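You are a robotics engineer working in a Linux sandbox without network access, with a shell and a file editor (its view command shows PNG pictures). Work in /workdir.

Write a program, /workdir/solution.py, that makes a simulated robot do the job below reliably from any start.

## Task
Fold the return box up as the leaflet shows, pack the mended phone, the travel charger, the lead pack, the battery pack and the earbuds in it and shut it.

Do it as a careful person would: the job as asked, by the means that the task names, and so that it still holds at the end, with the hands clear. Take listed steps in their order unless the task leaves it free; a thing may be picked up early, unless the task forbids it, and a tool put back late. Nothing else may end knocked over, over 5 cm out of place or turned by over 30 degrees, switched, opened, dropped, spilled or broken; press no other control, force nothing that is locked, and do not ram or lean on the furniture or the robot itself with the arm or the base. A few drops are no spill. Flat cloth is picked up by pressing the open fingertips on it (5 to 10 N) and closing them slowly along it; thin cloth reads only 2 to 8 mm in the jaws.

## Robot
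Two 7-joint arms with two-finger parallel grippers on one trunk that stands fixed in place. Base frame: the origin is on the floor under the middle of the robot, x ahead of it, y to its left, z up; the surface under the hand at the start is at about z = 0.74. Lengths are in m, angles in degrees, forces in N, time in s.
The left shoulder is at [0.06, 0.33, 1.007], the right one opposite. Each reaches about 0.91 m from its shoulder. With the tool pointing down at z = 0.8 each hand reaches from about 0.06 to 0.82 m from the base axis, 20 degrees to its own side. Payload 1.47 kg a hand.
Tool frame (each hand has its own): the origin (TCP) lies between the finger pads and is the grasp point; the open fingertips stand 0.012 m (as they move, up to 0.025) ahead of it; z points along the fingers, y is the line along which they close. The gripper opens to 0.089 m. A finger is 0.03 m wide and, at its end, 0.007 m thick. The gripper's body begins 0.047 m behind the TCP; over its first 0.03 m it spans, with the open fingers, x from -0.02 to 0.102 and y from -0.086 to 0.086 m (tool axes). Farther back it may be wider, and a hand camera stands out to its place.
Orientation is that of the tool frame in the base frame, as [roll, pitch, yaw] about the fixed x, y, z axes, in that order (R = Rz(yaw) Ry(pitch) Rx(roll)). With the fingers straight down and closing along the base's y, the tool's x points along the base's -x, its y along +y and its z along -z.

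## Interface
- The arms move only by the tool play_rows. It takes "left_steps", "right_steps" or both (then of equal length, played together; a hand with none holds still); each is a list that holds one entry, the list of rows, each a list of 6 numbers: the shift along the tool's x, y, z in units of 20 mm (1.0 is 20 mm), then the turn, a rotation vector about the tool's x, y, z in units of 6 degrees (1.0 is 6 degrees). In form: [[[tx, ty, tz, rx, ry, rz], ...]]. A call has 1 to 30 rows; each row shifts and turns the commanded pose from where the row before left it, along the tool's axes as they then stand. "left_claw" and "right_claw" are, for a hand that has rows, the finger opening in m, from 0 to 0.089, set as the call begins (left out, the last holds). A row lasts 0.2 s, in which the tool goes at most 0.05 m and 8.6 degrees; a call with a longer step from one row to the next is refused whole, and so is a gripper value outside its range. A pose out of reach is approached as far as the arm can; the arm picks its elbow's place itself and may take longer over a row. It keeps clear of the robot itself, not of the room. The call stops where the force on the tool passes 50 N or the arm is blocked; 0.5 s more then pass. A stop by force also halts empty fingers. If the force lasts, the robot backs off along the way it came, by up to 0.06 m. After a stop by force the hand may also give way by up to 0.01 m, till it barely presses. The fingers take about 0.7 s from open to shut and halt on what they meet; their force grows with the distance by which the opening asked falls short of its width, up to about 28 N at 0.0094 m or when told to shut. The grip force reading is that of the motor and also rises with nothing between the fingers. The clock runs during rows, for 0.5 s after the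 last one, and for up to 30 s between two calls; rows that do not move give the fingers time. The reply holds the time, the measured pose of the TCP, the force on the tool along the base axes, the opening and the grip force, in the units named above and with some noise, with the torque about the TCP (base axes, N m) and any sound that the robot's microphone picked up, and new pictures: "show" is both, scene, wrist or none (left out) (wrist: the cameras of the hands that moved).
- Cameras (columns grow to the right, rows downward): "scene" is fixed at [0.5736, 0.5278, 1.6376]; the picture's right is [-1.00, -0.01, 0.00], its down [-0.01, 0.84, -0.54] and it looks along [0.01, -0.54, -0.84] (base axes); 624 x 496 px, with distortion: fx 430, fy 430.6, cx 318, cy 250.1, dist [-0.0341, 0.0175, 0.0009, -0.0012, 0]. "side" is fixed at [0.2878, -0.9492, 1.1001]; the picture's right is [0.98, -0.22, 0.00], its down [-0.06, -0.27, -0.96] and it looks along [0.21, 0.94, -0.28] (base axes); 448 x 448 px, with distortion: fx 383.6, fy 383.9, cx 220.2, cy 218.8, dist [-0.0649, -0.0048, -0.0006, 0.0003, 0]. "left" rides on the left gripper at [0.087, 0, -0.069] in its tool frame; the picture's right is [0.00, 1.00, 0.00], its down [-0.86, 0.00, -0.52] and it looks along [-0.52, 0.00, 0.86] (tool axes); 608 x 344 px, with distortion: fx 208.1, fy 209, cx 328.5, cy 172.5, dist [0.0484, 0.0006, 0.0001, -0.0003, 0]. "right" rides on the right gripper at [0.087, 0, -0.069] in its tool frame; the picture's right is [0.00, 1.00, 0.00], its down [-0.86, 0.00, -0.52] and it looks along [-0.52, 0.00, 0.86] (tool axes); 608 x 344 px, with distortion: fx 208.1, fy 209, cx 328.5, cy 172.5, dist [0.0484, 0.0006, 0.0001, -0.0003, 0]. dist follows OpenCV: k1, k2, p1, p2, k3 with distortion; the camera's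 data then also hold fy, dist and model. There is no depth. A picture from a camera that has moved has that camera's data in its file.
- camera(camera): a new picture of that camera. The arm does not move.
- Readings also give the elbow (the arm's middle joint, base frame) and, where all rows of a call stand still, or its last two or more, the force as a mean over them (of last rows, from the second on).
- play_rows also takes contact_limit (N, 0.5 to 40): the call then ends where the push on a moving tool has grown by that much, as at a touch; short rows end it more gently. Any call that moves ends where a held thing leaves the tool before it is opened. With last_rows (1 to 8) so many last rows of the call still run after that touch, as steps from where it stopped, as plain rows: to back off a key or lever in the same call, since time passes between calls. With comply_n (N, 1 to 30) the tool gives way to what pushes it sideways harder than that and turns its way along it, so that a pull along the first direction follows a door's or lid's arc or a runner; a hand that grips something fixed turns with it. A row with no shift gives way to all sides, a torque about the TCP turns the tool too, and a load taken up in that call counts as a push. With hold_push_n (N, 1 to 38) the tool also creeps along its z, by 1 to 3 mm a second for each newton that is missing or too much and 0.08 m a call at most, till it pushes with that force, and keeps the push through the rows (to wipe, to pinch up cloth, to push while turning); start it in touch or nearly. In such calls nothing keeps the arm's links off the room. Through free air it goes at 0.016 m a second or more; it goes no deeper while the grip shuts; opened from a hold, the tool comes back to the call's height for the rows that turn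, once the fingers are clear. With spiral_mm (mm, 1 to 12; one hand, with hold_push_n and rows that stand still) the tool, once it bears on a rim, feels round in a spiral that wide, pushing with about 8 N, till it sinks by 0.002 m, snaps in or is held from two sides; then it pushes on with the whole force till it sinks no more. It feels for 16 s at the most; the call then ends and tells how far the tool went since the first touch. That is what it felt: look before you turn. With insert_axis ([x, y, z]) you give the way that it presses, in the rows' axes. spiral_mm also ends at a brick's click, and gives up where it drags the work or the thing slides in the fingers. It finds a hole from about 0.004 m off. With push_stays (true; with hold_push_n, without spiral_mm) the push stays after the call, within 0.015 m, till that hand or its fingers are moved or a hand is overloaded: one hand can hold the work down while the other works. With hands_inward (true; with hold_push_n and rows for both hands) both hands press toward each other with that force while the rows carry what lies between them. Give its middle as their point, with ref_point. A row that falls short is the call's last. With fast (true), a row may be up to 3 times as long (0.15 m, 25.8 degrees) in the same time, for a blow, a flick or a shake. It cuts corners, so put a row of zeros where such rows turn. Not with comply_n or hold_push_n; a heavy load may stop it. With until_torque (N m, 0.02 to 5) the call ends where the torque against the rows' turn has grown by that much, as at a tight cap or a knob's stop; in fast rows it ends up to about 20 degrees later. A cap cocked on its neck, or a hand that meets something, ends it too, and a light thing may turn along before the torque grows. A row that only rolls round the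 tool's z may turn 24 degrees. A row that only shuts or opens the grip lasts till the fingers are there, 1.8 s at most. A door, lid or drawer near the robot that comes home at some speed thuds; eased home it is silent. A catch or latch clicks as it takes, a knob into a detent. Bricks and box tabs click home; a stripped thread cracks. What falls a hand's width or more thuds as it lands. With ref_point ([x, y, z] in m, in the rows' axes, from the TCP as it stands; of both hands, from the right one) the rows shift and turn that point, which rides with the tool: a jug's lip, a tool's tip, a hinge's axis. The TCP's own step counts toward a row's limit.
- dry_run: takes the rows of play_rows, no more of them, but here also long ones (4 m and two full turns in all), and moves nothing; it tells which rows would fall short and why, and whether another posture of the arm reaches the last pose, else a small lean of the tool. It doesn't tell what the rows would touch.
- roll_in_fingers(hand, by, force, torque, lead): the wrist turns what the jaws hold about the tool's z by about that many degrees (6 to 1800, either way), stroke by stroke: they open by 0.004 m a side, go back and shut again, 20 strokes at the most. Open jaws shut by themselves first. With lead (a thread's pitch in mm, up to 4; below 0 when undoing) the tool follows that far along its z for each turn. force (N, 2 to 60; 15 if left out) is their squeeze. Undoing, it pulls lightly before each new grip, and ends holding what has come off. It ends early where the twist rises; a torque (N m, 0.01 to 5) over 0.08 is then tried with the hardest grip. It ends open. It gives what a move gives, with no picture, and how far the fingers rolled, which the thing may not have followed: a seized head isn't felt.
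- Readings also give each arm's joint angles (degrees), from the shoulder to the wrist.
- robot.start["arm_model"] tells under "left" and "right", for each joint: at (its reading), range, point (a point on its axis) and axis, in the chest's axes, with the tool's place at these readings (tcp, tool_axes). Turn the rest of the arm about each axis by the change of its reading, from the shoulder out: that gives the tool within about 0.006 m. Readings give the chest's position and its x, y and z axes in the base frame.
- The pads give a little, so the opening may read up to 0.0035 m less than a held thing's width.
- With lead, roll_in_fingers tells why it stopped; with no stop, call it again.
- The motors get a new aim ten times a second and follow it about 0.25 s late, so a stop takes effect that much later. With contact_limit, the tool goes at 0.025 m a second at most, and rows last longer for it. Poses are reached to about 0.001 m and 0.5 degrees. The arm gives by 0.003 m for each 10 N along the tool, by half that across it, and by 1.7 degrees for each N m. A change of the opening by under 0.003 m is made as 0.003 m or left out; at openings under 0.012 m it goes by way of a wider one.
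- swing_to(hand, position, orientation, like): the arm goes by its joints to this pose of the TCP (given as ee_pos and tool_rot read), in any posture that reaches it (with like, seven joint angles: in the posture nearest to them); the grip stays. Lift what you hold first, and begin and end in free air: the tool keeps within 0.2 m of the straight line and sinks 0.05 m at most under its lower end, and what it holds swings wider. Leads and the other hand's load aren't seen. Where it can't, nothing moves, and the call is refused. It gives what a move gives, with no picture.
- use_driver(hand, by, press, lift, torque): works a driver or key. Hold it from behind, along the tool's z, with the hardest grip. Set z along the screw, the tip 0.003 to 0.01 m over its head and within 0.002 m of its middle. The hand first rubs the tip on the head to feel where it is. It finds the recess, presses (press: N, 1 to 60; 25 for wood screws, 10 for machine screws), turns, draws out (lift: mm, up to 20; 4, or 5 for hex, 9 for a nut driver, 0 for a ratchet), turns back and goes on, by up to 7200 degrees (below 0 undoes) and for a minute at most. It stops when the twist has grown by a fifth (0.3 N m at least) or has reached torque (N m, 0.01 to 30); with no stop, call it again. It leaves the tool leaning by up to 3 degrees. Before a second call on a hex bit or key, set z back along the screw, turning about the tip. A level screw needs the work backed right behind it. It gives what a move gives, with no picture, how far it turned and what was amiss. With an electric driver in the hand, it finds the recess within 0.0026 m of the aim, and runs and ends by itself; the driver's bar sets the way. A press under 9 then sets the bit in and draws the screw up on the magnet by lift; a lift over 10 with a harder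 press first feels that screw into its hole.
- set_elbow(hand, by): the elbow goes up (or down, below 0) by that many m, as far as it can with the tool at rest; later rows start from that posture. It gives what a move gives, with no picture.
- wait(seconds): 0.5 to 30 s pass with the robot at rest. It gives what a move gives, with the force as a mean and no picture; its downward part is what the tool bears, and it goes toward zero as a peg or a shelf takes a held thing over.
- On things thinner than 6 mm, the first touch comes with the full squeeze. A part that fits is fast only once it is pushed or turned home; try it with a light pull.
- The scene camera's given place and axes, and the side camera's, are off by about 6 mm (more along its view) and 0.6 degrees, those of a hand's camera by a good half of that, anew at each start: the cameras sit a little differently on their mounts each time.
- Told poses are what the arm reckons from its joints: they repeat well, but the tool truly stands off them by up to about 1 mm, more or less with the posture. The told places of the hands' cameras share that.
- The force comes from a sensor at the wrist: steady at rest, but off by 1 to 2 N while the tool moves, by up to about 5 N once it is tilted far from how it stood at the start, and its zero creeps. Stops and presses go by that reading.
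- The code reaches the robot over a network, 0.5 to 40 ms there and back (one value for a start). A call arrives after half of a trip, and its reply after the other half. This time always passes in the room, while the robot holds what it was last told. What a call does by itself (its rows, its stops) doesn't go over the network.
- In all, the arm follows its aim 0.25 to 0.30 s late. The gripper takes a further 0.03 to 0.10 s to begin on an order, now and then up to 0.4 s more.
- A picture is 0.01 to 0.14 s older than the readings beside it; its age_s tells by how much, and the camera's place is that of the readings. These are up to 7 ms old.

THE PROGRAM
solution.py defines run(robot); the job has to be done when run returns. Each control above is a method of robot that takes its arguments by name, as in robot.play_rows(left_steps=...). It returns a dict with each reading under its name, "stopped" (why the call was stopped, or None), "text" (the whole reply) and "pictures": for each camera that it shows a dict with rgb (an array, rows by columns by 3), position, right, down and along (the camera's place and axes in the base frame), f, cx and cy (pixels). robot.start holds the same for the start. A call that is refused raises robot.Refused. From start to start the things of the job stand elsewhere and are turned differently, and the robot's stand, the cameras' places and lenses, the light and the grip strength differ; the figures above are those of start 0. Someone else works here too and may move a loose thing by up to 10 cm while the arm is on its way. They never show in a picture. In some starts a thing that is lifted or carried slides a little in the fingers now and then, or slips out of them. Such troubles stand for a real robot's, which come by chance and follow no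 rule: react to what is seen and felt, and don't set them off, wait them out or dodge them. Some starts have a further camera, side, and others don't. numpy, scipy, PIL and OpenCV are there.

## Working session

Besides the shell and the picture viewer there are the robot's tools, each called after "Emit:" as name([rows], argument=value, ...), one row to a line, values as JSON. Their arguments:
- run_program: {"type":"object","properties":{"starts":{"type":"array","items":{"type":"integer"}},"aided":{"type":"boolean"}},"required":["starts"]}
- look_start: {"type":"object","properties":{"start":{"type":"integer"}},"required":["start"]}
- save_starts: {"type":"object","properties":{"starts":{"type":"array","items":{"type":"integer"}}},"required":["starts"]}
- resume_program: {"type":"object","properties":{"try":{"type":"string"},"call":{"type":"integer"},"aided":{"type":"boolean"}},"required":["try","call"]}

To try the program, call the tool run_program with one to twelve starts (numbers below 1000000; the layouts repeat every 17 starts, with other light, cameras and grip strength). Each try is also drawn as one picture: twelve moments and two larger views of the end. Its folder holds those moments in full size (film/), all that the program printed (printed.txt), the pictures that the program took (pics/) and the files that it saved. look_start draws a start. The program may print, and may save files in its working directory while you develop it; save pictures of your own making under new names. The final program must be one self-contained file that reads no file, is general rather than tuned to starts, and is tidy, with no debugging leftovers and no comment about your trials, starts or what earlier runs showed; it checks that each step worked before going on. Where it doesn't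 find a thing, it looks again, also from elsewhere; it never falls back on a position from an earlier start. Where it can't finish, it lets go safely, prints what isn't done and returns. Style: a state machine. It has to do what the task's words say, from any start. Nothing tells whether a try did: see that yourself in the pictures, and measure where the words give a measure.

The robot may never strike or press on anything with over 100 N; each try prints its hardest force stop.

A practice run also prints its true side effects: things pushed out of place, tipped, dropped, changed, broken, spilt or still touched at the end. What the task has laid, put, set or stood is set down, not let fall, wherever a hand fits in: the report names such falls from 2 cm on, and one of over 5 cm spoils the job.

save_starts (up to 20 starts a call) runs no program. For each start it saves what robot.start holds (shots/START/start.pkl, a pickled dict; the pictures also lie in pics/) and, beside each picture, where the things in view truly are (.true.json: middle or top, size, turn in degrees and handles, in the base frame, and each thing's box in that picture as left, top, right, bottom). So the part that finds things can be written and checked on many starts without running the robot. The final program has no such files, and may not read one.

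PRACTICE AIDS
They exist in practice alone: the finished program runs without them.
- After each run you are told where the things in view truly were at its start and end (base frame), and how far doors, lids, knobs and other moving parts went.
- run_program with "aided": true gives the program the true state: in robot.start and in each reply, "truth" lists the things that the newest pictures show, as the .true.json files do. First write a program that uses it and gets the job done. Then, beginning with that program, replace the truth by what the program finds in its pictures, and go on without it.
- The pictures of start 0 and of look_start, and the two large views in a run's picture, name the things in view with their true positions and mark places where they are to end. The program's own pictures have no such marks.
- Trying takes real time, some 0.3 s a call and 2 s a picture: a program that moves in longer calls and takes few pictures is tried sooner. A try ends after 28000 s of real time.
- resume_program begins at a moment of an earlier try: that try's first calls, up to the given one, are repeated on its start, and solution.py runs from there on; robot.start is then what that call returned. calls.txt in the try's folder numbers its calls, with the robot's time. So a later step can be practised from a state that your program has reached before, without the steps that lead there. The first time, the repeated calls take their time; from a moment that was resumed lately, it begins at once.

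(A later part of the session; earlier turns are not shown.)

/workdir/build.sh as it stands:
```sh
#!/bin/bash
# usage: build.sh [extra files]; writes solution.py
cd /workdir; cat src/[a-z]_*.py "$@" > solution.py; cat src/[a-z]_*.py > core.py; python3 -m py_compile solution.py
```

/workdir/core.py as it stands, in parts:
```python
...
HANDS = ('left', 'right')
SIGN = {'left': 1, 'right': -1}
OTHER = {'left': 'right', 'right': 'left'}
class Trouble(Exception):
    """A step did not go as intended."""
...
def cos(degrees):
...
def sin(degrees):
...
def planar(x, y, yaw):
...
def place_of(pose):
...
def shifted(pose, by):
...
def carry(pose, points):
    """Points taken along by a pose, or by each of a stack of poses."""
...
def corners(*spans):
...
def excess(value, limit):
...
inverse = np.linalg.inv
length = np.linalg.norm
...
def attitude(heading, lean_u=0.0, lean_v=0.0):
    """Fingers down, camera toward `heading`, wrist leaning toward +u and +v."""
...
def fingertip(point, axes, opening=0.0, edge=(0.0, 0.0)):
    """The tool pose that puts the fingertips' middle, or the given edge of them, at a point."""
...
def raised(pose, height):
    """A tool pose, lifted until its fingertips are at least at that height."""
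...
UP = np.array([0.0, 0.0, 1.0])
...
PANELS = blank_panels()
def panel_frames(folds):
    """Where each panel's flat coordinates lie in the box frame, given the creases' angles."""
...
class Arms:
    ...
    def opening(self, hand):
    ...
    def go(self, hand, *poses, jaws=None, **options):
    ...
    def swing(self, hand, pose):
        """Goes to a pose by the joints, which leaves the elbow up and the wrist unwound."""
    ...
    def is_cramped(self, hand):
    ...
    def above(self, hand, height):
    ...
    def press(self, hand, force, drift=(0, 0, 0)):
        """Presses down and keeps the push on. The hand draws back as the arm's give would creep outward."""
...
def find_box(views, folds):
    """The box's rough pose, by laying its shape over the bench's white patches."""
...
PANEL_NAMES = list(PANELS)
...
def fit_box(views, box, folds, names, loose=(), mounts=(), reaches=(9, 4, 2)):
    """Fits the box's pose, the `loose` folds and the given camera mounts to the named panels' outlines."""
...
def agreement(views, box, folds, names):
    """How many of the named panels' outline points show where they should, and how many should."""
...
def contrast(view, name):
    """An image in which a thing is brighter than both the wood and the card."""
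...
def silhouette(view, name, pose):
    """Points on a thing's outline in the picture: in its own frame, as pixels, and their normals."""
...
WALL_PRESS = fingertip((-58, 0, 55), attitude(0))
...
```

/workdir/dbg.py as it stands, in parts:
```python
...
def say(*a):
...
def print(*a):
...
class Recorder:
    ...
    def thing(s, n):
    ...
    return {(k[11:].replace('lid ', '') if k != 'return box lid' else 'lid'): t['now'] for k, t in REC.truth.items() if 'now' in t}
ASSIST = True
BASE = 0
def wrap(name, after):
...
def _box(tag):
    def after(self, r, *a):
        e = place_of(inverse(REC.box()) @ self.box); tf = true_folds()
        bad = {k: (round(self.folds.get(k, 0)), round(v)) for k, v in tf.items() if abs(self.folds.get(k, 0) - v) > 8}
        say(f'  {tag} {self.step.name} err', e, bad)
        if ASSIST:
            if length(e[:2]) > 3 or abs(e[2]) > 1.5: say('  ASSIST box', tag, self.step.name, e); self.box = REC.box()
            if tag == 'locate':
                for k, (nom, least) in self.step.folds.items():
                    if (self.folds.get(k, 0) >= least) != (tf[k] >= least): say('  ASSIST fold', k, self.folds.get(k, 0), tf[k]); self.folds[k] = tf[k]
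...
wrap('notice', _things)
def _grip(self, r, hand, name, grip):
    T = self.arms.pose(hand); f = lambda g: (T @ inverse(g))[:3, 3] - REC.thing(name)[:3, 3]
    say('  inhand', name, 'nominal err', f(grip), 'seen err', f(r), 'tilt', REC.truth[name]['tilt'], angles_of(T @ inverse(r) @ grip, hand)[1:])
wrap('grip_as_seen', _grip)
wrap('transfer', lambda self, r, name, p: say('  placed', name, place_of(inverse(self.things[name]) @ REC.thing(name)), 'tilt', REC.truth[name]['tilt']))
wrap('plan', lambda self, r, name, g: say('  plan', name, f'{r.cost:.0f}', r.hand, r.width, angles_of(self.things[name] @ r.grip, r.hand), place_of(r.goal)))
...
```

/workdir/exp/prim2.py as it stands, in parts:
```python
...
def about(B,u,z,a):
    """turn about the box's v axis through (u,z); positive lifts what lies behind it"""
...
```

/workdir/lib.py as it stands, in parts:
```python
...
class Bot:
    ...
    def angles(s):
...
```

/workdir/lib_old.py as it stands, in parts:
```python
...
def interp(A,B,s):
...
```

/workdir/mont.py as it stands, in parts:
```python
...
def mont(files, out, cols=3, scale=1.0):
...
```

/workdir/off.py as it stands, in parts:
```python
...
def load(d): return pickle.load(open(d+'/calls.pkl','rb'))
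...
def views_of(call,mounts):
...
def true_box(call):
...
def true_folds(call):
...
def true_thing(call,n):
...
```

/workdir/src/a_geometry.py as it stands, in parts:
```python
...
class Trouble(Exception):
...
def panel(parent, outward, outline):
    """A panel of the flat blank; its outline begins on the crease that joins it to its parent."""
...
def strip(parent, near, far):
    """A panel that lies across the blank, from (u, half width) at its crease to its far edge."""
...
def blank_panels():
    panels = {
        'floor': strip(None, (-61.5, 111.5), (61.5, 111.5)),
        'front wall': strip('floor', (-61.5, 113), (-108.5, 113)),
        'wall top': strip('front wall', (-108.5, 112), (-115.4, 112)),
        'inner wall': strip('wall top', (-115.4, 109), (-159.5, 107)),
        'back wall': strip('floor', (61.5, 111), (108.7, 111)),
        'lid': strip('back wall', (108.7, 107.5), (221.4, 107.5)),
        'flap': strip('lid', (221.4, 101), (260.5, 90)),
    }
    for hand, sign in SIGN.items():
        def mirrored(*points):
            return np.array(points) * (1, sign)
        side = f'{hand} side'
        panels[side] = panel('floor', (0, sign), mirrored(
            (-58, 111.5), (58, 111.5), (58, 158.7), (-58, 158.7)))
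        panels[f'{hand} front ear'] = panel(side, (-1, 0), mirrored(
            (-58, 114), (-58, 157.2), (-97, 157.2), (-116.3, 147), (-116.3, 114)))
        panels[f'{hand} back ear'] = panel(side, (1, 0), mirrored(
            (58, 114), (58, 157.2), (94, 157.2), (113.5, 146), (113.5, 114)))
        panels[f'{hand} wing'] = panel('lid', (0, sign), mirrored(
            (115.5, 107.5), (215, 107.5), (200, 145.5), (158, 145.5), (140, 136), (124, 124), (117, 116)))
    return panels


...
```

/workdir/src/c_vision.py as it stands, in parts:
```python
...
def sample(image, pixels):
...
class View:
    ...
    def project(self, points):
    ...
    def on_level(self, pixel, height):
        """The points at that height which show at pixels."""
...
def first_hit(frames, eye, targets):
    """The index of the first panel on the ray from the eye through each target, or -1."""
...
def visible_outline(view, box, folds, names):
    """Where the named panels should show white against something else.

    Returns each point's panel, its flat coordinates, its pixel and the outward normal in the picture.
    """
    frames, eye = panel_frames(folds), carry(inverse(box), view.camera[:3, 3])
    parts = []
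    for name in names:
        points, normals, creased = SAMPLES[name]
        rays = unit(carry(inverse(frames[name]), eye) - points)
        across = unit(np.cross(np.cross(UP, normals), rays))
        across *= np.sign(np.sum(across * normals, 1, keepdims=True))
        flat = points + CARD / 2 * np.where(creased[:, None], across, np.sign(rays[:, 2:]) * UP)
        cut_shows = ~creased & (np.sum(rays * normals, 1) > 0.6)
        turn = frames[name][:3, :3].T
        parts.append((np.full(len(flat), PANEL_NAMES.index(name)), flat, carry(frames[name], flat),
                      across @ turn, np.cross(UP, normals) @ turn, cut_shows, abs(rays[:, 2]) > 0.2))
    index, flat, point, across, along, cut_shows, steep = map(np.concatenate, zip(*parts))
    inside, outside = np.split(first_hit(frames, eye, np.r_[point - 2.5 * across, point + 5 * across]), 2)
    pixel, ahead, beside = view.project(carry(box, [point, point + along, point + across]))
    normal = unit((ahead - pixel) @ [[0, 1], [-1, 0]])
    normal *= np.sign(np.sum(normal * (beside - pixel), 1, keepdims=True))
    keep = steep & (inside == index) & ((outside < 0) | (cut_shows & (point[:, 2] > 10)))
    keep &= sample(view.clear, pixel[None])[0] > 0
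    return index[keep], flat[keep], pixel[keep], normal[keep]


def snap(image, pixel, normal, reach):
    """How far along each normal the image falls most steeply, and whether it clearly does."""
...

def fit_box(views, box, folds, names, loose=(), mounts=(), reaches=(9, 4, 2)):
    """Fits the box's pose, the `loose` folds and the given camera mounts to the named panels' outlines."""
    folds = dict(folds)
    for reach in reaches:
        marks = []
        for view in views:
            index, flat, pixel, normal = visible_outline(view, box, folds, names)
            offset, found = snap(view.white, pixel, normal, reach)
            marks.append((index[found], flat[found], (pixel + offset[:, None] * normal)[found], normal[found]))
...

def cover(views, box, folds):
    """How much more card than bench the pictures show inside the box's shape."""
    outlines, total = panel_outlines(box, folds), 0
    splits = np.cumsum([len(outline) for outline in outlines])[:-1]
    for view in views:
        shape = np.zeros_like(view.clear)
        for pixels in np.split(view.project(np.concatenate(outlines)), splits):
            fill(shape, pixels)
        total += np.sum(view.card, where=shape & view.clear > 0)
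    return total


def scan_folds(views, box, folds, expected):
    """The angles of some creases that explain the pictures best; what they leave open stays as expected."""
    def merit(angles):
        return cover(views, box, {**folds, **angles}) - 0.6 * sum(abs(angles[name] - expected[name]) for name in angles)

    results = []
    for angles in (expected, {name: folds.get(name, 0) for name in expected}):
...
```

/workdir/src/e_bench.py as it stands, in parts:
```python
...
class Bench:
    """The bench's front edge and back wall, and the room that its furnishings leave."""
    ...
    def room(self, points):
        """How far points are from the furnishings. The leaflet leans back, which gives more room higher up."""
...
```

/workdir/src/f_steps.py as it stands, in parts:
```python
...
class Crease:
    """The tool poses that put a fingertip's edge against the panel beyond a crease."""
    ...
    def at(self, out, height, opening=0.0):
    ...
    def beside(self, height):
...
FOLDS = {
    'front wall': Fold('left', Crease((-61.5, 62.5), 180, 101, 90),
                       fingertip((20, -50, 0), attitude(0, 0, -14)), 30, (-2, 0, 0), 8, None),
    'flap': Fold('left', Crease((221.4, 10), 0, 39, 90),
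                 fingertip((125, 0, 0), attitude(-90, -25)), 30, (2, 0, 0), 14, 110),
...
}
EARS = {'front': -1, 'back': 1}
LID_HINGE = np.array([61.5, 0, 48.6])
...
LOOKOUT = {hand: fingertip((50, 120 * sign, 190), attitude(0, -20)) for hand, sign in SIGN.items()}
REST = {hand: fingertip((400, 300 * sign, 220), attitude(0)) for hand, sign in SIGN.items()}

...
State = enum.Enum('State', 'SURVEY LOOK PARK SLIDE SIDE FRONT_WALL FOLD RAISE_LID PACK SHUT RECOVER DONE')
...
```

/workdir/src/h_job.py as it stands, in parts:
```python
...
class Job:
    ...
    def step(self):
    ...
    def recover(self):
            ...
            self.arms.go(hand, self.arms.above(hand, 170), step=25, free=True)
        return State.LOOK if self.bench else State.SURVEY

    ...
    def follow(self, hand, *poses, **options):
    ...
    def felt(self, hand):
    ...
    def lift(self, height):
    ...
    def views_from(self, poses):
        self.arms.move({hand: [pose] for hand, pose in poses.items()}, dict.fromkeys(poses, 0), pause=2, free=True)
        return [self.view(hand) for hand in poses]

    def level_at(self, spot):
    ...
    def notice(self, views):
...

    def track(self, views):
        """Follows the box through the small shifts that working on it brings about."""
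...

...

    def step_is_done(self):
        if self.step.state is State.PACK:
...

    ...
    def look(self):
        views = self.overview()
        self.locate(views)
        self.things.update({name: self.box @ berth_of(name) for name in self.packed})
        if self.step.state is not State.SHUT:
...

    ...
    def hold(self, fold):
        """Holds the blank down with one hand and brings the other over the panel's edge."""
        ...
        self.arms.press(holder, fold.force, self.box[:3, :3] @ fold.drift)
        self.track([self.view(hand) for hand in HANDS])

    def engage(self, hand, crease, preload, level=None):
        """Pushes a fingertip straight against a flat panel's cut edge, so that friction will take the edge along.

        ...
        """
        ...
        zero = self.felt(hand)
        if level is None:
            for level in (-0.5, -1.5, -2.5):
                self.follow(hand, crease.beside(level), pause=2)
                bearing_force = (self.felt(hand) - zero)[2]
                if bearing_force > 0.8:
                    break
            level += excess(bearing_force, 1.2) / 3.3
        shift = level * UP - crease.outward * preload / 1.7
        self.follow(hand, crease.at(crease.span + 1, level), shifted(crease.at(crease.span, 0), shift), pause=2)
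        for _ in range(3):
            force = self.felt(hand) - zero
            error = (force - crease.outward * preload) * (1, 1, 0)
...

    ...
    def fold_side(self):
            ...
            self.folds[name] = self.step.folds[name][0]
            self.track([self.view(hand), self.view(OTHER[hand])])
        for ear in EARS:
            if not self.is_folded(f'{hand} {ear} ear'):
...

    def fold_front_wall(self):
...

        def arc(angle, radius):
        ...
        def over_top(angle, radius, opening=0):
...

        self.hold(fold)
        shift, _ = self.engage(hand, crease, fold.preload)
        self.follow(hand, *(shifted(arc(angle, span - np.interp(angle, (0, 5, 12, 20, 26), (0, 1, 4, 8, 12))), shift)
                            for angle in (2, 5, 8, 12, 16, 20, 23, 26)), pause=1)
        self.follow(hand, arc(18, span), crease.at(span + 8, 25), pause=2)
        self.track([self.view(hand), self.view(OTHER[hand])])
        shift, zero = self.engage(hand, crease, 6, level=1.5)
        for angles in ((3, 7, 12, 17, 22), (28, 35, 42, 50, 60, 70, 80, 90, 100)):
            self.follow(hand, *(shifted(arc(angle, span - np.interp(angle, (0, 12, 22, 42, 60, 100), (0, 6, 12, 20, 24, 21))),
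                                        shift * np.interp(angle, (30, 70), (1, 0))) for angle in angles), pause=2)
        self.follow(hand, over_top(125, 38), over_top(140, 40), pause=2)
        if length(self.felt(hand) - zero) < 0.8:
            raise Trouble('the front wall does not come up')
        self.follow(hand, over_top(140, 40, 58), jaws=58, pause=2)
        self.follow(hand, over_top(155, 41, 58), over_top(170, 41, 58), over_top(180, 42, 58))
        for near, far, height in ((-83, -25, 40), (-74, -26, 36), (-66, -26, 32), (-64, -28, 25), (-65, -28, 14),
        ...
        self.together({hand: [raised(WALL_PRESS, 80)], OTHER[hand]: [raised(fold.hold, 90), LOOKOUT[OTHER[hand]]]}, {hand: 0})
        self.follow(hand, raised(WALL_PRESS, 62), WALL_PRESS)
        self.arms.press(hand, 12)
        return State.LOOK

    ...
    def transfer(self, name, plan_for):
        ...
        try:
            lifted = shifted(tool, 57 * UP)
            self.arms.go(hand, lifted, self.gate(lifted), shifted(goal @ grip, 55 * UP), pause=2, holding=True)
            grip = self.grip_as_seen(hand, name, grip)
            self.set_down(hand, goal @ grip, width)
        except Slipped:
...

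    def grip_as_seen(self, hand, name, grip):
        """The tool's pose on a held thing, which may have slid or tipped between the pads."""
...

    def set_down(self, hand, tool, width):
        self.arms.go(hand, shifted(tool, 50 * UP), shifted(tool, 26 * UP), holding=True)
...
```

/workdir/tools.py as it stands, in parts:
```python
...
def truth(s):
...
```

```bash
cd /workdir && python3 - <<'EOF'
import re
p='src/a_geometry.py'; s=open(p).read()
s=s.replace("(-115.4, 109), (-159.5, 107))","(-115.4, 109), (-160.4, 106.4))")
s=s.replace("strip('back wall', (108.7, 107.5), (221.4, 107.5))","strip('back wall', (108.7, 107.8), (221.4, 107.8))")
s=s.replace("(221.4, 101), (260.5, 90))","(221.4, 102.2), (259.8, 90.3))")
s=s.replace("(-58, 114), (-58, 157.2), (-97, 157.2), (-116.3, 147), (-116.3, 114)))","(-58, 114.5), (-58, 156.7), (-98, 156.7), (-118.2, 146.5), (-118.2, 114.5)))")
s=s.replace("(58, 114), (58, 157.2), (94, 157.2), (113.5, 146), (113.5, 114)))","(58, 114.5), (58, 156.7), (92.5, 156.7), (112.7, 146.5), (112.7, 114.5)))")
s=s.replace("(115.5, 107.5), (215, 107.5), (200, 145.5), (158, 145.5), (140, 136), (124, 124), (117, 116)))",
"""(115, 107.8), (214.8, 107.8), (199.7, 146), (157, 146), (138.8, 136.4), (122.8, 124.3), (116.3, 116)))
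        panels[f'{hand} tab'] = panel('inner wall', (-1, 0), mirrored(
            (-160.4, 45), (-160.4, 78), (-163.4, 78), (-163.4, 45)))""")
open(p,'w').write(s)
EOF
./build.sh dbg.py; python3 t8.py; python3 t7.py | head -30
```

```text
runs/036_start17 [ 0.8 -0.7  0.5] [0.223, 0.123, 0.003]
runs/036_start19 [ 0.4 -0.5 -0.1] [0.223, 0.123, 0.003]
runs/036_start20 [-0.3  0.7 -0.5] [0.223, 0.123, 0.003]
runs/036_start21 [ 0.2  0.3 -0.3] [0.223, 0.123, 0.003]
runs/036_start22 [-0.5 -0.3 -0.2] [0.223, 0.123, 0.003]
runs/036_start23 [-0.1  0.9  0.3] [0.223, 0.123, 0.003]
runs/036_start24 [-0.6 -0.3  0.3] [0.223, 0.123, 0.003]
runs/036_start25 [-0.8  0.9 -0. ] [0.223, 0.123, 0.003]
runs/036_start29 [0.4 0.8 0.4] [0.223, 0.123, 0.003]
runs/036_start31 [0.9 0.4 0.1] [0.223, 0.123, 0.003]
runs/038_start11 [-1.1  0.7 -0.5] [0.223, 0.123, 0.003]
[-0.1  0.3 -0. ] [0.6 0.6 0.3]
front wall [-1.0, -0.0] 21 [0.2 0.1]
wall top [-0.0, 1.0] 11 [-2.6]
inner wall [-0.1, 1.0] 193 [-0.1 -0.1 -0.1 -0.1 -0.2 -0.2 -0.3]
inner wall [-1.0, -0.0] 820 [0.2 0.2 0.2 0.3 1.3 2.1 2.1 2.1 2.1 2.1 0.3 0.2 0.2 0.2 0.1 0.1 0.1 0.1 0.1 0.1 0.1 0.1 0.1 0.1 0.3 2.  2.  2.2 2.1 2.1 1.4 0.3 0.2 0.2 0.2]
inner wall [-0.1, -1.0] 158 [-0.3 -0.2 -0.2 -0.1 -0.1 -0.  -0. ]
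lid [0.0, 1.0] 102 [-0.2  0.1]
lid [1.0, 0.0] 72 [0.6 0.6]
lid [0.0, -1.0] 102 [ 0.  -0.2]
flap [0.3, 1.0] 219 [0.2 0.2 0.3 0.3 0.3 0.2]
flap [1.0, 0.0] 4 [0.3]
flap [0.3, -1.0] 223 [0.4 0.4 0.4 0.3 0.3 0.2]
left side [1.0, -0.0] 11 [-0.6]
left side [-0.0, 1.0] 834 [-0.2 -0.2 -0.2 -0.2 -0.  -0.1 -0.1 -0.1 -0.1 -0.1 -0.1 -0.1 -0.1 -0.1 -0.1 -0.1 -0.1 -0.1 -0.2]
left side [-1.0, -0.0] 6 [3.5]
left front ear [-0.0, 1.0] 196 [-0.1 -0.   0.1  0.  -0.  -0. ]
left front ear [-0.5, 0.9] 31 [0.1 0.1 0.1]
left front ear [-1.0, -0.0] 124 [-0.  0.  0.  0.  0.]
left back ear [0.0, 1.0] 235 [-0.1 -0.1 -0.1 -0.1 -0.1]
left back ear [0.5, 0.9] 176 [0.  0.  0.1]
left back ear [1.0, 0.0] 248 [0.1 0.1 0.1 0.1 0.1]
left back ear [0.0, -1.0] 24 [-0.3]
left wing [0.9, 0.4] 217 [0.2 0.3 0.3 0.2 0.3 0.2]
left wing [-0.0, 1.0] 338 [0.1 0.1 0.1 0.  0.  0.1 0. ]
left wing [-0.5, 0.9] 148 [-0.2 -0.1 -0. ]
left wing [-0.6, 0.8] 150 [-0.   0.3 -0.1]
left wing [-0.8, 0.6] 52 [-0.3]
left wing [-1.0, 0.2] 50 [-0.3]
left tab [-1.0, -0.0] 131 [0.1 0.1 0.2 0.2 0.1]
right side [0.0, -1.0] 642 [-0.2 -0.2 -0.1 -0.1 -0.1 -0.2 -0.1 -0.1 -0.1 -0.1 -0.1 -0.1 -0.1 -0.1 -0.1 -0.  -0.  -0.1 -0.1]
right side [-1.0, 0.0] 6 [4.8]
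right front ear [0.0, -1.0] 161 [0.  0.  0.1 0.1 0.1 0.2]
right front ear [-0.5, -0.9] 20 [-0.   0.1 -0. ]
right front ear [-1.0, 0.0] 125 [0.1 0.1 0.  0.1 0.2]
right back ear [-0.0, -1.0] 229 [-0.1 -0.1 -0.1 -0.1 -0.1]
right back ear [0.5, -0.9] 171 [ 0.1 -0.  -0. ]
right back ear [1.0, -0.0] 248 [ 0.1  0.   0.1 -0.  -0. ]
right back ear [-0.0, 1.0] 28 [-0.2]
right wing [0.9, -0.4] 216 [0.2 0.2 0.3 0.3 0.3 0.2]
right wing [0.0, -1.0] 328 [-0. -0. -0. -0.  0. -0. -0.]
right wing [-0.5, -0.9] 141 [-0.3 -0.2 -0.1]
right wing [-0.6, -0.8] 137 [-0.1  0.2 -0.1]
right wing [-0.8, -0.6] 46 [-0.3]
right wing [-1.0, -0.2] 49 [-0.3]
right tab [-1.0, 0.0] 135 [0.1 0.2 0.2 0.1 0.1]
88 [0, 4, 5, 7, 8, 10, 11, 13, 14, 17, 18, 22, 27, 32, 35, 36, 39, 40, 55, 56, 67, 68, 71, 72, 85, 86, 97, 98, 107, 108, 111, 112, 123, 124, 135, 136, 139, 140, 150, 151, 181, 182, 185, 186, 201, 202, 205, 206, 223, 224, 227, 228, 242, 243, 255, 256, 260, 265, 270, 273, 274, 278, 283, 288, 291, 292, 296, 302, 307, 310, 311, 315, 320, 325, 328, 329, 333, 338, 343, 346, 347, 351, 357, 362, 365, 366, 385, 386]
left [ 3.9  1.  -3.5  0.2  0.  -0.1] 0.7762257064346818
right [ 1.  -2.6  0.8 -0.3  0.1 -0.4] 0.8007494704757617
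{'left': array([ 4.7,  1.8, -3.9,  0.2, -0.1, -0.1]), 'right': array([ 1.4, -2.3,  1. , -0.4,  0.1, -0.4])}
4 [-0.6  0.2 -0.4]
7 [ 0.3  0.1 -0.5]
10 [-0.3  0.8 -0.5]
13 [-0.9  0.7 -0.4]
17 [-0.2  0.4 -0.5]
35 [-0.3  0.1 -0.5]
39 [-0.9  0.5 -0.2]
55 [-1.6  1.4 -0. ]
67 [-0.5  0.1  0.4]
71 [-0.5  0.7  0.3]
85 [-1.6  0.6  0.4]
97 [-0.2  0.6 -0.3]
107 [-0.2 -0.3  0.2]
111 [-0.5 -0.6 -0. ]
123 [-0.8 -0.6 -0.5]
135 [ 0.4 -0.7  0.3]
139 [-0.7  0.1  0.1]
150 [-1.3 -0.8 -0.2]
181 [-0.  -0.2  0.2]
185 [-0.1 -0.2  0.3]
201 [-0.  -0.7  0. ]
205 [ 0.2 -0.9  0.1]
223 [ 0.5 -0.1  0.3]
227 [ 0.3 -1.9  0.2]
242 [-0.  -0.2  0.3]
('back wall', (0, -1), 0) 142 [0.4 0.7] [0.7 0.6]
```

```bash
cd /workdir && python3 - <<'EOF'
p='src/c_vision.py'; s=open(p).read()
s=s.replace("""    inside, outside = np.split(first_hit(frames, eye, np.r_[point - 2.5 * across, point + 5 * across]), 2)
""","""    inside, *outside = np.split(first_hit(frames, eye, np.concatenate([point + k * across for k in (-2.5, 2, 5)])), 3)
""").replace("((outside < 0) | (cut_shows","((np.max(outside, 0) < 0) | (cut_shows")
open(p,'w').write(s)
EOF
./build.sh dbg.py; cat > t9.py <<'EOF'
from off import *
c=load('runs/038_start11'); m=pickle.load(open('/tmp/m38.pkl','rb'))
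ims=[]
for i,n in ((27,'travel charger'),(265,'mended phone'),(283,'mended phone'),(320,'earbuds'),(338,'lead pack'),(357,'battery pack')):
    v=views_of(c[i],m)[0]; T=true_thing(c[i],n)
    im=np.clip(v.colour*np.array([150,115,75]),0,255).astype(np.uint8)[...,::-1].copy(); im=cv2.resize(im,None,fx=3,fy=3,interpolation=cv2.INTER_CUBIC)
    pts,px,nm=silhouette(v,n,T); off,found=snap(contrast(v,n),px,nm,5); sh=sample(v.clear,px[None])[0]>0
    for p,nn,o,ok in zip(px,nm,off,found&sh):
        cv2.circle(im,tuple(np.round(p*3+1).astype(int)),2,(0,0,255),-1)
        if ok: cv2.circle(im,tuple(np.round((p+nn*o)*3+1).astype(int)),2,(0,200,0),-1)
    ims.append(im[240:930,680:1280])
mont(ims,'v/a.png',3,0.8)
EOF
python3 t9.py
```

```text
(no output)
```

View /workdir/v/a.png

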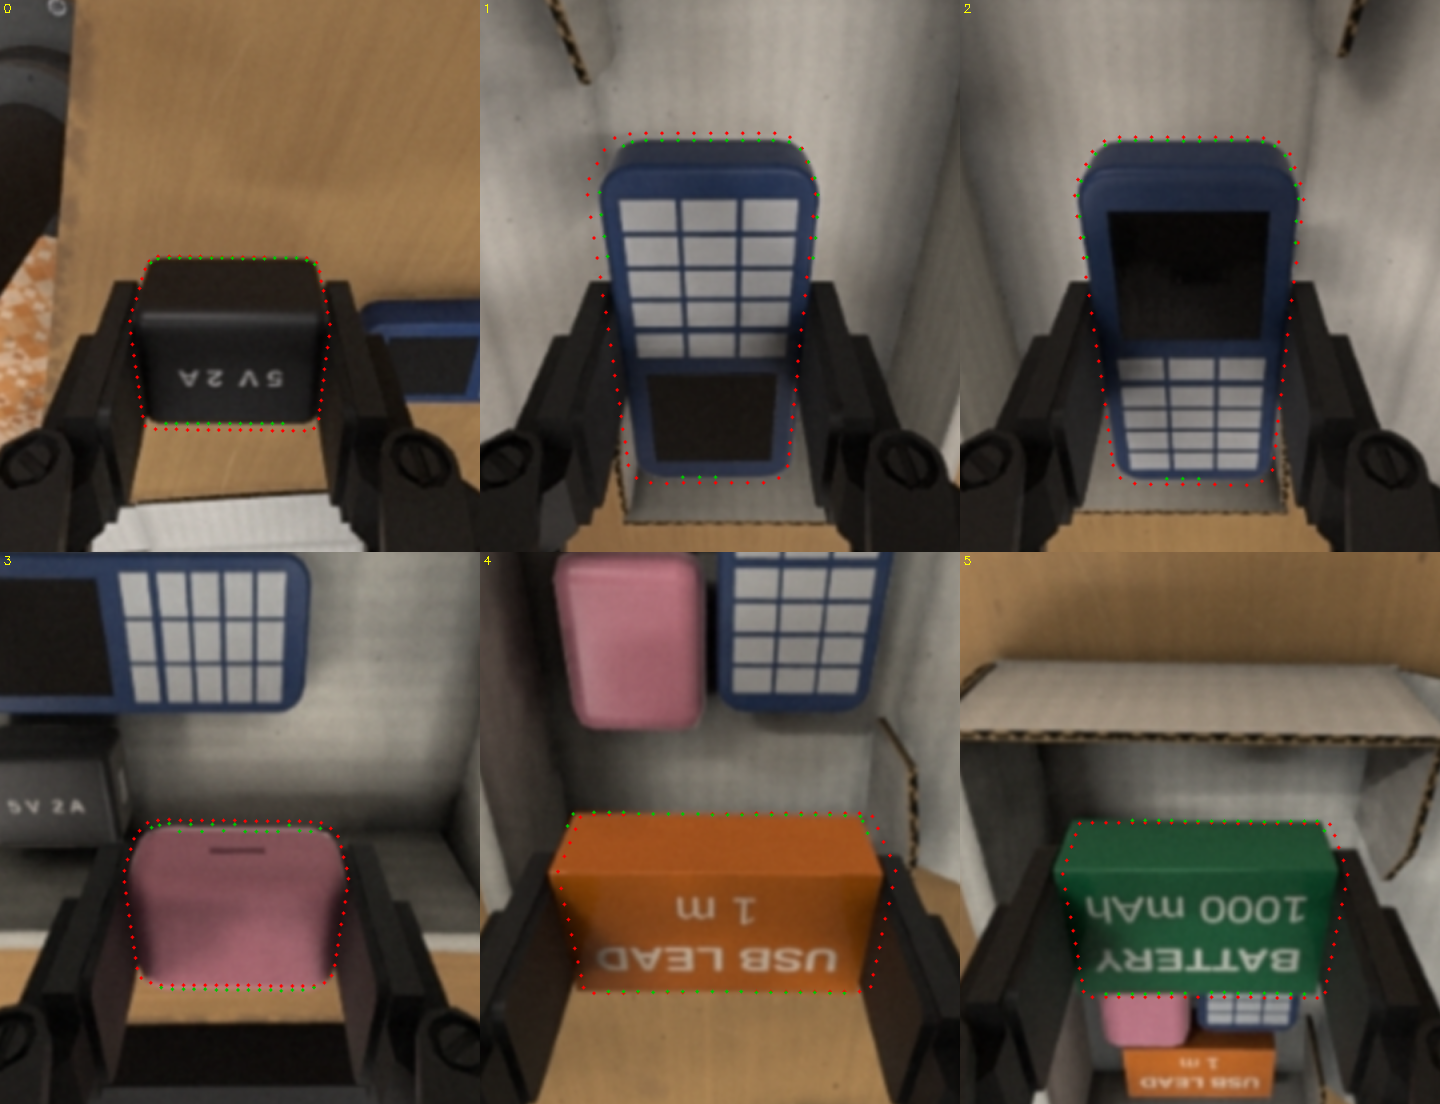

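```bash
cd /workdir && cat > t10.py <<'EOF'
from off import *
c=load('runs/038_start11'); m=pickle.load(open('/tmp/m38.pkl','rb'))
cams=[i for i,x in enumerate(c) if x[2]['pictures'] and any(h in x[2]['pictures'] for h in HANDS)]
rng=np.random.default_rng(0)
for a,b in zip(cams,cams[1:]):
    if b==a+1 and a>15 and (a<260 or a>360):
        V=views_of(c[a],m)+views_of(c[b],m); f=true_folds(c[b]); tb=true_box(c[b])
        out=[]
        for d in (0,10,20,40,70):
            an=rng.uniform(0,360)
            box,_=fit_box(V,tb@planar(d*cos(an),d*sin(an),rng.normal()*d/10),f,PANEL_NAMES,reaches=(12,5,2))
            k,n=agreement(V,box,f,PANEL_NAMES)
            out.append(f'{length((box-tb)[:2,3]):3.0f}mm {k/max(n,1):.2f}/{n:3d}')
        g=find_box(V,f)
        print(a,' | '.join(out),None if g is None else place_of(inverse(tb)@g))
EOF
time python3 t10.py
```

```text
17   0mm 0.99/283 |   0mm 0.99/283 |   0mm 0.99/283 |  49mm 0.07/343 |  76mm 0.05/313 [-2.2 -0.2 -0. ]
35   0mm 0.99/281 |   0mm 0.99/281 |   0mm 0.99/281 |  63mm 0.13/287 |  53mm 0.03/344 [-2.2 -0.2 -0. ]
39   1mm 0.87/138 |   1mm 0.87/138 |   2mm 0.86/138 |  35mm 0.48/121 |  61mm 0.21/106 None
55   2mm 0.76/169 |   2mm 0.79/169 |   4mm 0.62/170 |  45mm 0.27/157 |  76mm 0.07/125 None
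67   1mm 0.98/266 |   1mm 0.98/266 |   1mm 0.98/266 |  45mm 0.10/269 |  66mm 0.11/277 [-3.8 -1.8  1. ]
71   1mm 0.87/127 |   1mm 0.87/127 |   1mm 0.88/127 |   1mm 0.84/126 |  82mm 0.02/ 52 None
85   2mm 0.86/153 |   2mm 0.84/153 |   2mm 0.83/150 |  28mm 0.11/118 |  72mm 0.02/119 None
97   1mm 0.97/238 |   1mm 0.97/238 |   1mm 0.97/238 |  33mm 0.05/341 |  56mm 0.15/230 [-0.8 -1.8  1. ]
107   0mm 0.94/245 |   0mm 0.94/245 |   0mm 0.94/245 |  39mm 0.08/326 |  68mm 0.06/262 [-2.9  1.2 -1. ]
111   1mm 0.78/ 95 |   1mm 0.78/ 95 |   1mm 0.78/ 95 |  21mm 0.09/ 88 |  62mm 0.00/ 57 None
123   1mm 0.76/ 99 |   1mm 0.70/ 99 |  24mm 0.16/100 |  41mm 0.06/113 |  71mm 0.12/ 92 None
135   1mm 0.93/247 |   1mm 0.93/247 |   1mm 0.93/247 |  32mm 0.24/255 |  63mm 0.04/268 [-5.   0.1 -1. ]
139   1mm 0.84/ 94 |   1mm 0.84/ 94 |  23mm 0.13/ 93 |  57mm 0.02/ 59 |  63mm 0.06/ 97 None
150   2mm 0.81/ 98 |   1mm 0.79/ 98 |   1mm 0.78/ 98 |  39mm 0.05/ 64 |  47mm 0.02/ 62 None
181   0mm 0.98/267 |   0mm 0.98/267 |   0mm 0.98/267 |  21mm 0.29/233 |  54mm 0.06/316 [-1. -2.  1.]
185   0mm 0.75/151 |   0mm 0.75/151 |   0mm 0.75/151 |  38mm 0.04/114 |  50mm 0.05/ 95 [-0.2  9.  -2. ]
201   1mm 0.97/220 |   1mm 0.97/220 |   1mm 0.97/220 |  39mm 0.19/229 |  49mm 0.06/215 [-1.9 -3.   1. ]
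205   1mm 0.80/133 |   1mm 0.80/133 |   1mm 0.80/133 |  56mm 0.01/117 |  71mm 0.02/116 [-2.9 -7.1  1. ]
223   1mm 0.94/199 |   1mm 0.94/199 |   1mm 0.94/199 |  13mm 0.28/277 |  81mm 0.09/311 [-33.   -2.6   1. ]
227   2mm 0.72/ 98 |   2mm 0.72/ 98 |   3mm 0.77/ 99 |  25mm 0.15/102 | 106mm 0.04/140 [ 24.6 -36.6  13. ]
242   0mm 0.96/207 |   0mm 0.96/207 |   0mm 0.96/207 |  33mm 0.29/192 |  82mm 0.04/263 [-34.   -2.6   1. ]
255   0mm 0.96/186 |   0mm 0.96/186 |   0mm 0.96/186 |  23mm 0.17/196 |  54mm 0.02/184 [-86.  457.6  -2. ]
365   0mm 0.96/198 |   0mm 0.96/198 |   0mm 0.96/198 |  42mm 0.19/226 |  72mm 0.11/322 [-86.  457.6  -2. ]
385  13mm 0.53/172 |   1mm 0.96/132 |  13mm 0.53/172 |  50mm 0.20/179 |  75mm 0.36/138 [ 192.  -342.7   -2. ]
real	0m14.675s
user	0m14.735s
sys	0m0.092s
```

```bash
cd /workdir && python3 - <<'EOF'
p='src/c_vision.py'; s=open(p).read()
a=s.index('def fit_box'); b=s.index('def cover(')
s=s[:a]+'''def fit_box(views, box, folds, reaches, names=PANELS, mounts=()):
    """Fits the box's pose, and the given camera mounts, to the named panels' outlines."""
    frames = np.array([panel_frames(folds)[name] for name in PANELS])
    for reach in reaches:
        marks = []
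        for view in views:
            index, flat, pixel, normal = visible_outline(view, box, folds, names)
            offset, found = snap(view.white, pixel, normal, reach)
            points = carry(frames[index], flat[:, None])[:, 0]
            marks.append((points[found], (pixel + offset[:, None] * normal)[found], normal[found]))
        start = np.concatenate([place_of(box), *mounts])

        def adopt(values):
            for mount, new in zip(mounts, values[3:].reshape(-1, 6)):
                mount[:] = new
            return planar(*values[:3])

        def misfit(change):
            pose = adopt(start + change)
            errors = [np.sum((view.project(carry(pose, points)) - target) * normal, 1)
                      for view, (points, target, normal) in zip(views, marks)]
            return np.concatenate([change / 10, *(mount / (8, 8, 8, 0.8, 0.8, 0.8) for mount in mounts), *errors])

        box = adopt(start + least_squares(misfit, 0 * start, loss='cauchy', f_scale=reach / 4,
                                          x_scale='jac', max_nfev=12, ftol=1e-4).x)
    return box


def agreement(views, box, folds, names=PANELS):
    """The share of the named panels' outlines that shows where it should."""
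    found = np.concatenate([snap(view.white, *visible_outline(view, box, folds, names)[2:], 1.5)[1]
                            for view in views])
    return found.sum() / max(len(found), 30)


def refit_box(views, box, folds, names=PANELS):
    """The box's pose if it lies within a finger's width of the given one, else None."""
    fits = [fit_box(views, box, folds, reaches, names) for reaches in ((4, 2), (12, 5, 2))]
    score, best = max(((agreement(views, fit, folds, names), fit) for fit in fits), key=lambda pair: pair[0])
    return best if score > 0.55 else None


'''+s[b:]
s=s.replace('''def scan_folds(''','''def scan_places(views, box, folds):
    """The box's rough pose after it has been pushed about."""
    for steps in (np.arange(-105, 106, 35), np.arange(-24, 25, 12), np.arange(-8, 9, 8)):
        box = max((box @ planar(*values) for values in corners(steps, steps, steps[1:-1] / 3 if len(steps) > 3 else steps / 4)),
                  key=lambda pose: cover(views, pose, folds))
    return box


def scan_folds(''').replace('''    for steps in (np.arange(-105, 106, 35), np.arange(-24, 25, 12), np.arange(-8, 9, 8)):
        box = max((box @ planar(*values) for values in corners(steps, steps, steps[1:-1] / 3 if len(steps) > 3 else steps / 4)),
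                  key=lambda pose: cover(views, pose, folds))
''','''    for pitch in (40, 20, 8, 4):
        steps = np.arange(-2, 3) * pitch
        box = max((box @ planar(*values) for values in corners(steps, steps, steps[1:-1] / 2)),
                  key=lambda pose: cover(views, pose, folds))
''')
open(p,'w').write(s)

p='src/h_job.py'; s=open(p).read()
def rep(a,b):
    global s
    assert s.count(a)==1,(s.count(a),a)
    s=s.replace(a,b)
a=s.index('    def track('); b=s.index('    def step_is_done')
s=s[:a]+'''    def track(self, ignoring=()):
        """Follows the box through the small shifts that working on it brings about."""
        box = refit_box([self.view(hand) for hand in HANDS], self.box, self.folds,
                        [name for name in PANELS if name not in ignoring])
        if box is None:
            raise Trouble('the box is not where it was')
        self.box = box

    def wide_views(self):
        return self.views_from(REST) + self.views_from(FAR_LOOKOUT)

    def survey(self):
        """Finds the blank, the things and the bench's room, and how the hand cameras sit on their mounts."""
        start = self.robot.start['pictures']
        views = [self.view(hand, None if self.tries['troubles'] else start.get(hand)) for hand in HANDS]
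        for hand in sorted(HANDS, key=lambda hand: SIGN[hand] * self.arms.aim[hand][1, 3]):
            self.arms.swing(hand, REST[hand])
        views += self.wide_views()
        self.box = find_box(views, {})
        if self.box is None:
            raise Trouble('the blank is not in sight')
        for poses in (LOOKOUT, *CLOSE_UPS):
            views += self.views_from({hand: self.box @ poses[hand] for hand in HANDS})
        self.box = fit_box(views, self.box, {}, (9, 4, 2), mounts=list(self.mounts.values()))
        if agreement(views, self.box, {}) < 0.6:
            raise Trouble('the blank does not show clearly')
        self.notice(views[2:8])
        self.bench = Bench(views, self.box, self.things)
        return State.LOOK

    def overview(self):
        self.lift(100)
        views = self.views_from({hand: self.box @ LOOKOUT[hand] for hand in HANDS})
        for hand in HANDS:
            if self.arms.is_cramped(hand):
                self.arms.swing(hand, self.box @ LOOKOUT[hand])
        return [self.bench.cropped(view) for view in views]

    def locate(self, views):
        """Measures the box's pose, and the creases that were last worked on. Tells whether it could."""
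        expected = {name: angles[0] for name, angles in self.step.folds.items()} if self.unchecked else {}
        for has_strayed in (False, True):
            box = scan_places(views, self.box, self.folds) if has_strayed else self.box
            box = refit_box(views, box, {**self.folds, **scan_folds(views, box, self.folds, expected)})
            if box is not None:
                self.folds.update(scan_folds(views, box, self.folds, expected))
                self.box, self.unchecked = fit_box(views, box, self.folds, (3, 2)), False
                return True
        return False

'''+s[b:]
rep('''        self.locate(views)
        self.things.update''','''        if not self.locate(views) and not self.locate(views + [self.bench.cropped(view) for view in self.wide_views()]):
            raise Trouble('the box is not in sight')
        self.things.update''')
rep('''        self.track([self.view(hand) for hand in HANDS])

    def engage''','''        self.track()

    def engage''')
rep('''            self.track([self.view(hand), self.view(OTHER[hand])])
        for ear''','''            self.track(ignoring=[f'{hand} {ear} ear' for ear in EARS])
        for ear''')
a=s.index('        if level is None:\n'); b=s.index('        for _ in range(3):\n            force')
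s=s[:a]+'''        if level is None:
            level = self.bench_level(hand, crease, zero)
            shift = level * UP - crease.outward * preload / 1.7
        else:
            shift = level * UP
        self.follow(hand, crease.at(crease.span + 3, level), shifted(crease.at(crease.span, 0), shift), pause=2)
'''+s[b:]
rep('''    def engage(''','''    def bench_level(self, hand, crease, zero):
        """The aim's height at which the fingertip beside a panel just touches the bench."""
        for level in (-0.5, -1.5):
            self.follow(hand, crease.beside(level), pause=2)
            push = (self.felt(hand) - zero)[2]
            if push > 0.8:
                return level + excess(push, 1.2) / 3.3
        return 0.3

    def engage(''')
a=s.index('        self.hold(fold)\n        shift, _ ='); b=s.index('        shift, zero = self.engage(hand, crease, 6, level=1.5)')
s=s[:a]+'''        self.hold(fold)
        shift, zero = self.engage(hand, crease, fold.preload)
        self.follow(hand, *(shifted(arc(angle, span - np.interp(angle, (0, 5, 12, 20, 26), (0, 1, 4, 8, 12))), shift)
                            for angle in (2, 5, 8, 12, 16, 20, 23, 26)), pause=2)
        for extra in (4, 8, 12, 16):
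            self.follow(hand, shifted(arc(26 + extra / 2, span - 12 - extra), shift), pause=2)
            if (zero - self.felt(hand))[0] < 8:
                break
        self.follow(hand, arc(20, span), crease.at(span + 8, 28), pause=2)
        self.track(ignoring=FRONT_PANELS)
'''+s[b:]
rep('''        self.follow(hand, over_top(140, 40, 58), jaws=58, pause=2)
''','''        self.track(ignoring=FRONT_PANELS)
        self.follow(hand, over_top(140, 40, 58), jaws=58, pause=2)
''')
rep('''            grip = self.grip_as_seen(hand, name, grip)
''','''            self.check_load(hand, name, grip)
''')
a=s.index('    def grip_as_seen'); b=s.index('    def set_down')
s=s[:a]+'''    def check_load(self, hand, name, grip):
        self.view(hand)

'''+s[b:]
rep('''        try:
            lifted =''','''        self.check_load(hand, name, grip)
        try:
            lifted =''')
rep('''        self.view(hand)
        return State.LOOK''','''        return State.LOOK''')
open(p,'w').write(s)

p='src/f_steps.py'; s=open(p).read()
rep('''REST = {''','''CLOSE_UPS = [{hand: fingertip((10, 115 * sign, height), attitude(heading * sign)) for hand, sign in SIGN.items()}
             for height, heading in ((90, 0), (110, 85))]
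FAR_LOOKOUT = {hand: fingertip((510, 170 * sign, 210), attitude(0, -36)) for hand, sign in SIGN.items()}
REST = {''')
rep("EARS = {","FRONT_PANELS = ('front wall', 'wall top', 'inner wall', 'left tab', 'right tab')\nEARS = {")
rep("Crease((-61.5, 62.5), 180, 101, 90)","Crease((-61.5, 62.5), 180, 101.5, 90)")
rep("Crease((221.4, 10), 0, 39, 90)","Crease((221.4, 10), 0, 38.5, 90)")
open(p,'w').write(s)

p='src/e_bench.py'; s=open(p).read()
s=s.rstrip('\n')+'''

    def cropped(self, view):
        """The view, with whatever is white among the furnishings no longer taken for card."""
        rows, columns = np.indices(view.clear.shape)
        view.card[self.room(view.on_level(np.stack([columns, rows], -1), 0)) < 8] = 0
        return view
'''
open(p,'w').write(s)

p='dbg.py'; s=open(p).read()
rep("ASSIST = True","ASSIST = False")
a=s.index('def _grip'); b=s.index("wrap('transfer'")
s=s[:a]+'''def _grip(self, r, hand, name, grip):
    T = self.arms.pose(hand); th = REC.thing(name)
    say('  inhand', name, 'slide (tool axes)', T[:3, :3].T @ (th[:3, 3] - (T @ inverse(grip))[:3, 3]), 'tilt', REC.truth[name]['tilt'], 'w %.1f' % self.arms.opening(hand))
wrap('check_load', _grip)
'''+s[b:]
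rep("say(f'  {tag} {self.step.name} err', e, bad)","say(f'  {tag} {self.step.name} err', e, {k: v for k, v in bad.items() if 'ear' not in k or abs(v[0] - v[1]) > 20}, '' if r is not False else 'FAILED')")
open(p,'w').write(s)
EOF
sed -i 's/fit_box(V,\(.*\),f,PANEL_NAMES,reaches=(12,5,2))/XX/' t10.py; cat > t10.py <<'EOF'
from off import *
c=load('runs/038_start11'); m=pickle.load(open('/tmp/m38.pkl','rb'))
cams=[i for i,x in enumerate(c) if x[2]['pictures'] and any(h in x[2]['pictures'] for h in HANDS)]
rng=np.random.default_rng(0)
bn=Bench.__new__(Bench); bn.__dict__=pickle.loads(pickle.load(open('runs/038_start11/jobs.pkl','rb'))[18][1])['bench']
for a in (17,67,97,181,223,242,255,365,385):
        b=a+1
        V=[bn.cropped(v) for v in views_of(c[a],m)+views_of(c[b],m)]; f=true_folds(c[b]); tb=true_box(c[b])
        out=[]
        for d in (0,20,40,70,100):
            an=rng.uniform(0,360); t=time.time()
            box=tb@planar(d*cos(an),d*sin(an),rng.normal()*d/6)
            if d: box=scan_places(V,box,f)
            r=refit_box(V,box,f)
            out.append(f'{length((box-tb)[:2,3]):3.0f}mm '+('none' if r is None else f'{length((r-tb)[:2,3]):3.0f}mm {agreement(V,r,f):.2f}'))
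        print(a,' | '.join(out),round(time.time()-t,1))
EOF
./build.sh dbg.py; python3 t10.py
```

```text
17   0mm   0mm 0.99 |   1mm   0mm 0.99 |   3mm   0mm 0.99 |   3mm   0mm 0.99 |   3mm   0mm 0.99 0.4
67   0mm   1mm 0.98 |   4mm   1mm 0.98 |   2mm   1mm 0.98 |   2mm   1mm 0.98 |   2mm   1mm 0.98 0.5
97   0mm   1mm 0.97 |   3mm   1mm 0.97 |   3mm   1mm 0.97 |   2mm   1mm 0.97 |   2mm   1mm 0.97 0.5
181   0mm   0mm 0.98 |   3mm   0mm 0.98 |   1mm   0mm 0.98 |   2mm   0mm 0.98 |   4mm   0mm 0.98 0.5
223   0mm   1mm 0.94 |   3mm   1mm 0.94 |   0mm   1mm 0.94 |   1mm   1mm 0.94 |   3mm   1mm 0.94 0.5
242   0mm   0mm 0.96 |   2mm   0mm 0.96 |   1mm   0mm 0.96 |   2mm   0mm 0.96 |   3mm   0mm 0.96 0.5
255   0mm   0mm 0.96 |   1mm   0mm 0.96 |   3mm   0mm 0.96 |   1mm   0mm 0.96 |   1mm   0mm 0.96 0.5
365   0mm   0mm 0.96 |   2mm   0mm 0.96 |   1mm   0mm 0.96 |   4mm   0mm 0.96 |   2mm   0mm 0.96 0.5
385   0mm   1mm 0.94 |   1mm   1mm 0.94 |   2mm   1mm 0.94 |   2mm   1mm 0.95 |   1mm   1mm 0.94 0.5
```

```bash
cd /workdir && python3 - <<'EOF'
p='src/h_job.py'; s=open(p).read()
def rep(a,b):
    global s
    assert s.count(a)==1,(s.count(a),a)
    s=s.replace(a,b)
rep('''        self.follow(hand, raised(WALL_PRESS, 62), WALL_PRESS)
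        self.arms.press(hand, 12)
''','''        for v, force in ((0, 12), (62, 20), (-62, 20)):
            spot = shifted(WALL_PRESS, (0, v, 0))
            self.arms.go(hand, self.arms.above(hand, 62))
            self.follow(hand, raised(spot, 62), spot)
            self.arms.press(hand, force)
            if self.arms.clicks >= 2:
                break
''')
open(p,'w').write(s)
EOF
./build.sh dbg.py; cat > lg.sh <<'EOF'
#!/bin/bash
# short view of logs
for d in "$@"; do echo "== $d"; grep -v '^#' $d/log.txt | grep -v '^  things\|^  plan\|inhand\|placed\|track\|locate' | sed 's/\[\[.*//; s/  */ /g' | awk '/^STATE/{printf "%s%s ", $2, ($2=="PARK"||$2=="SLIDE"||$2=="PACK"?"":"")} !/^STATE/{print "\n  " $0}' | cut -c1-400; echo; tail -1 $d/log.txt | cut -c1-60; grep '^#' $d/log.txt | tail -1 | sed 's/.*|//' ; done
EOF
chmod +x lg.sh
```

```text
(no output)
```

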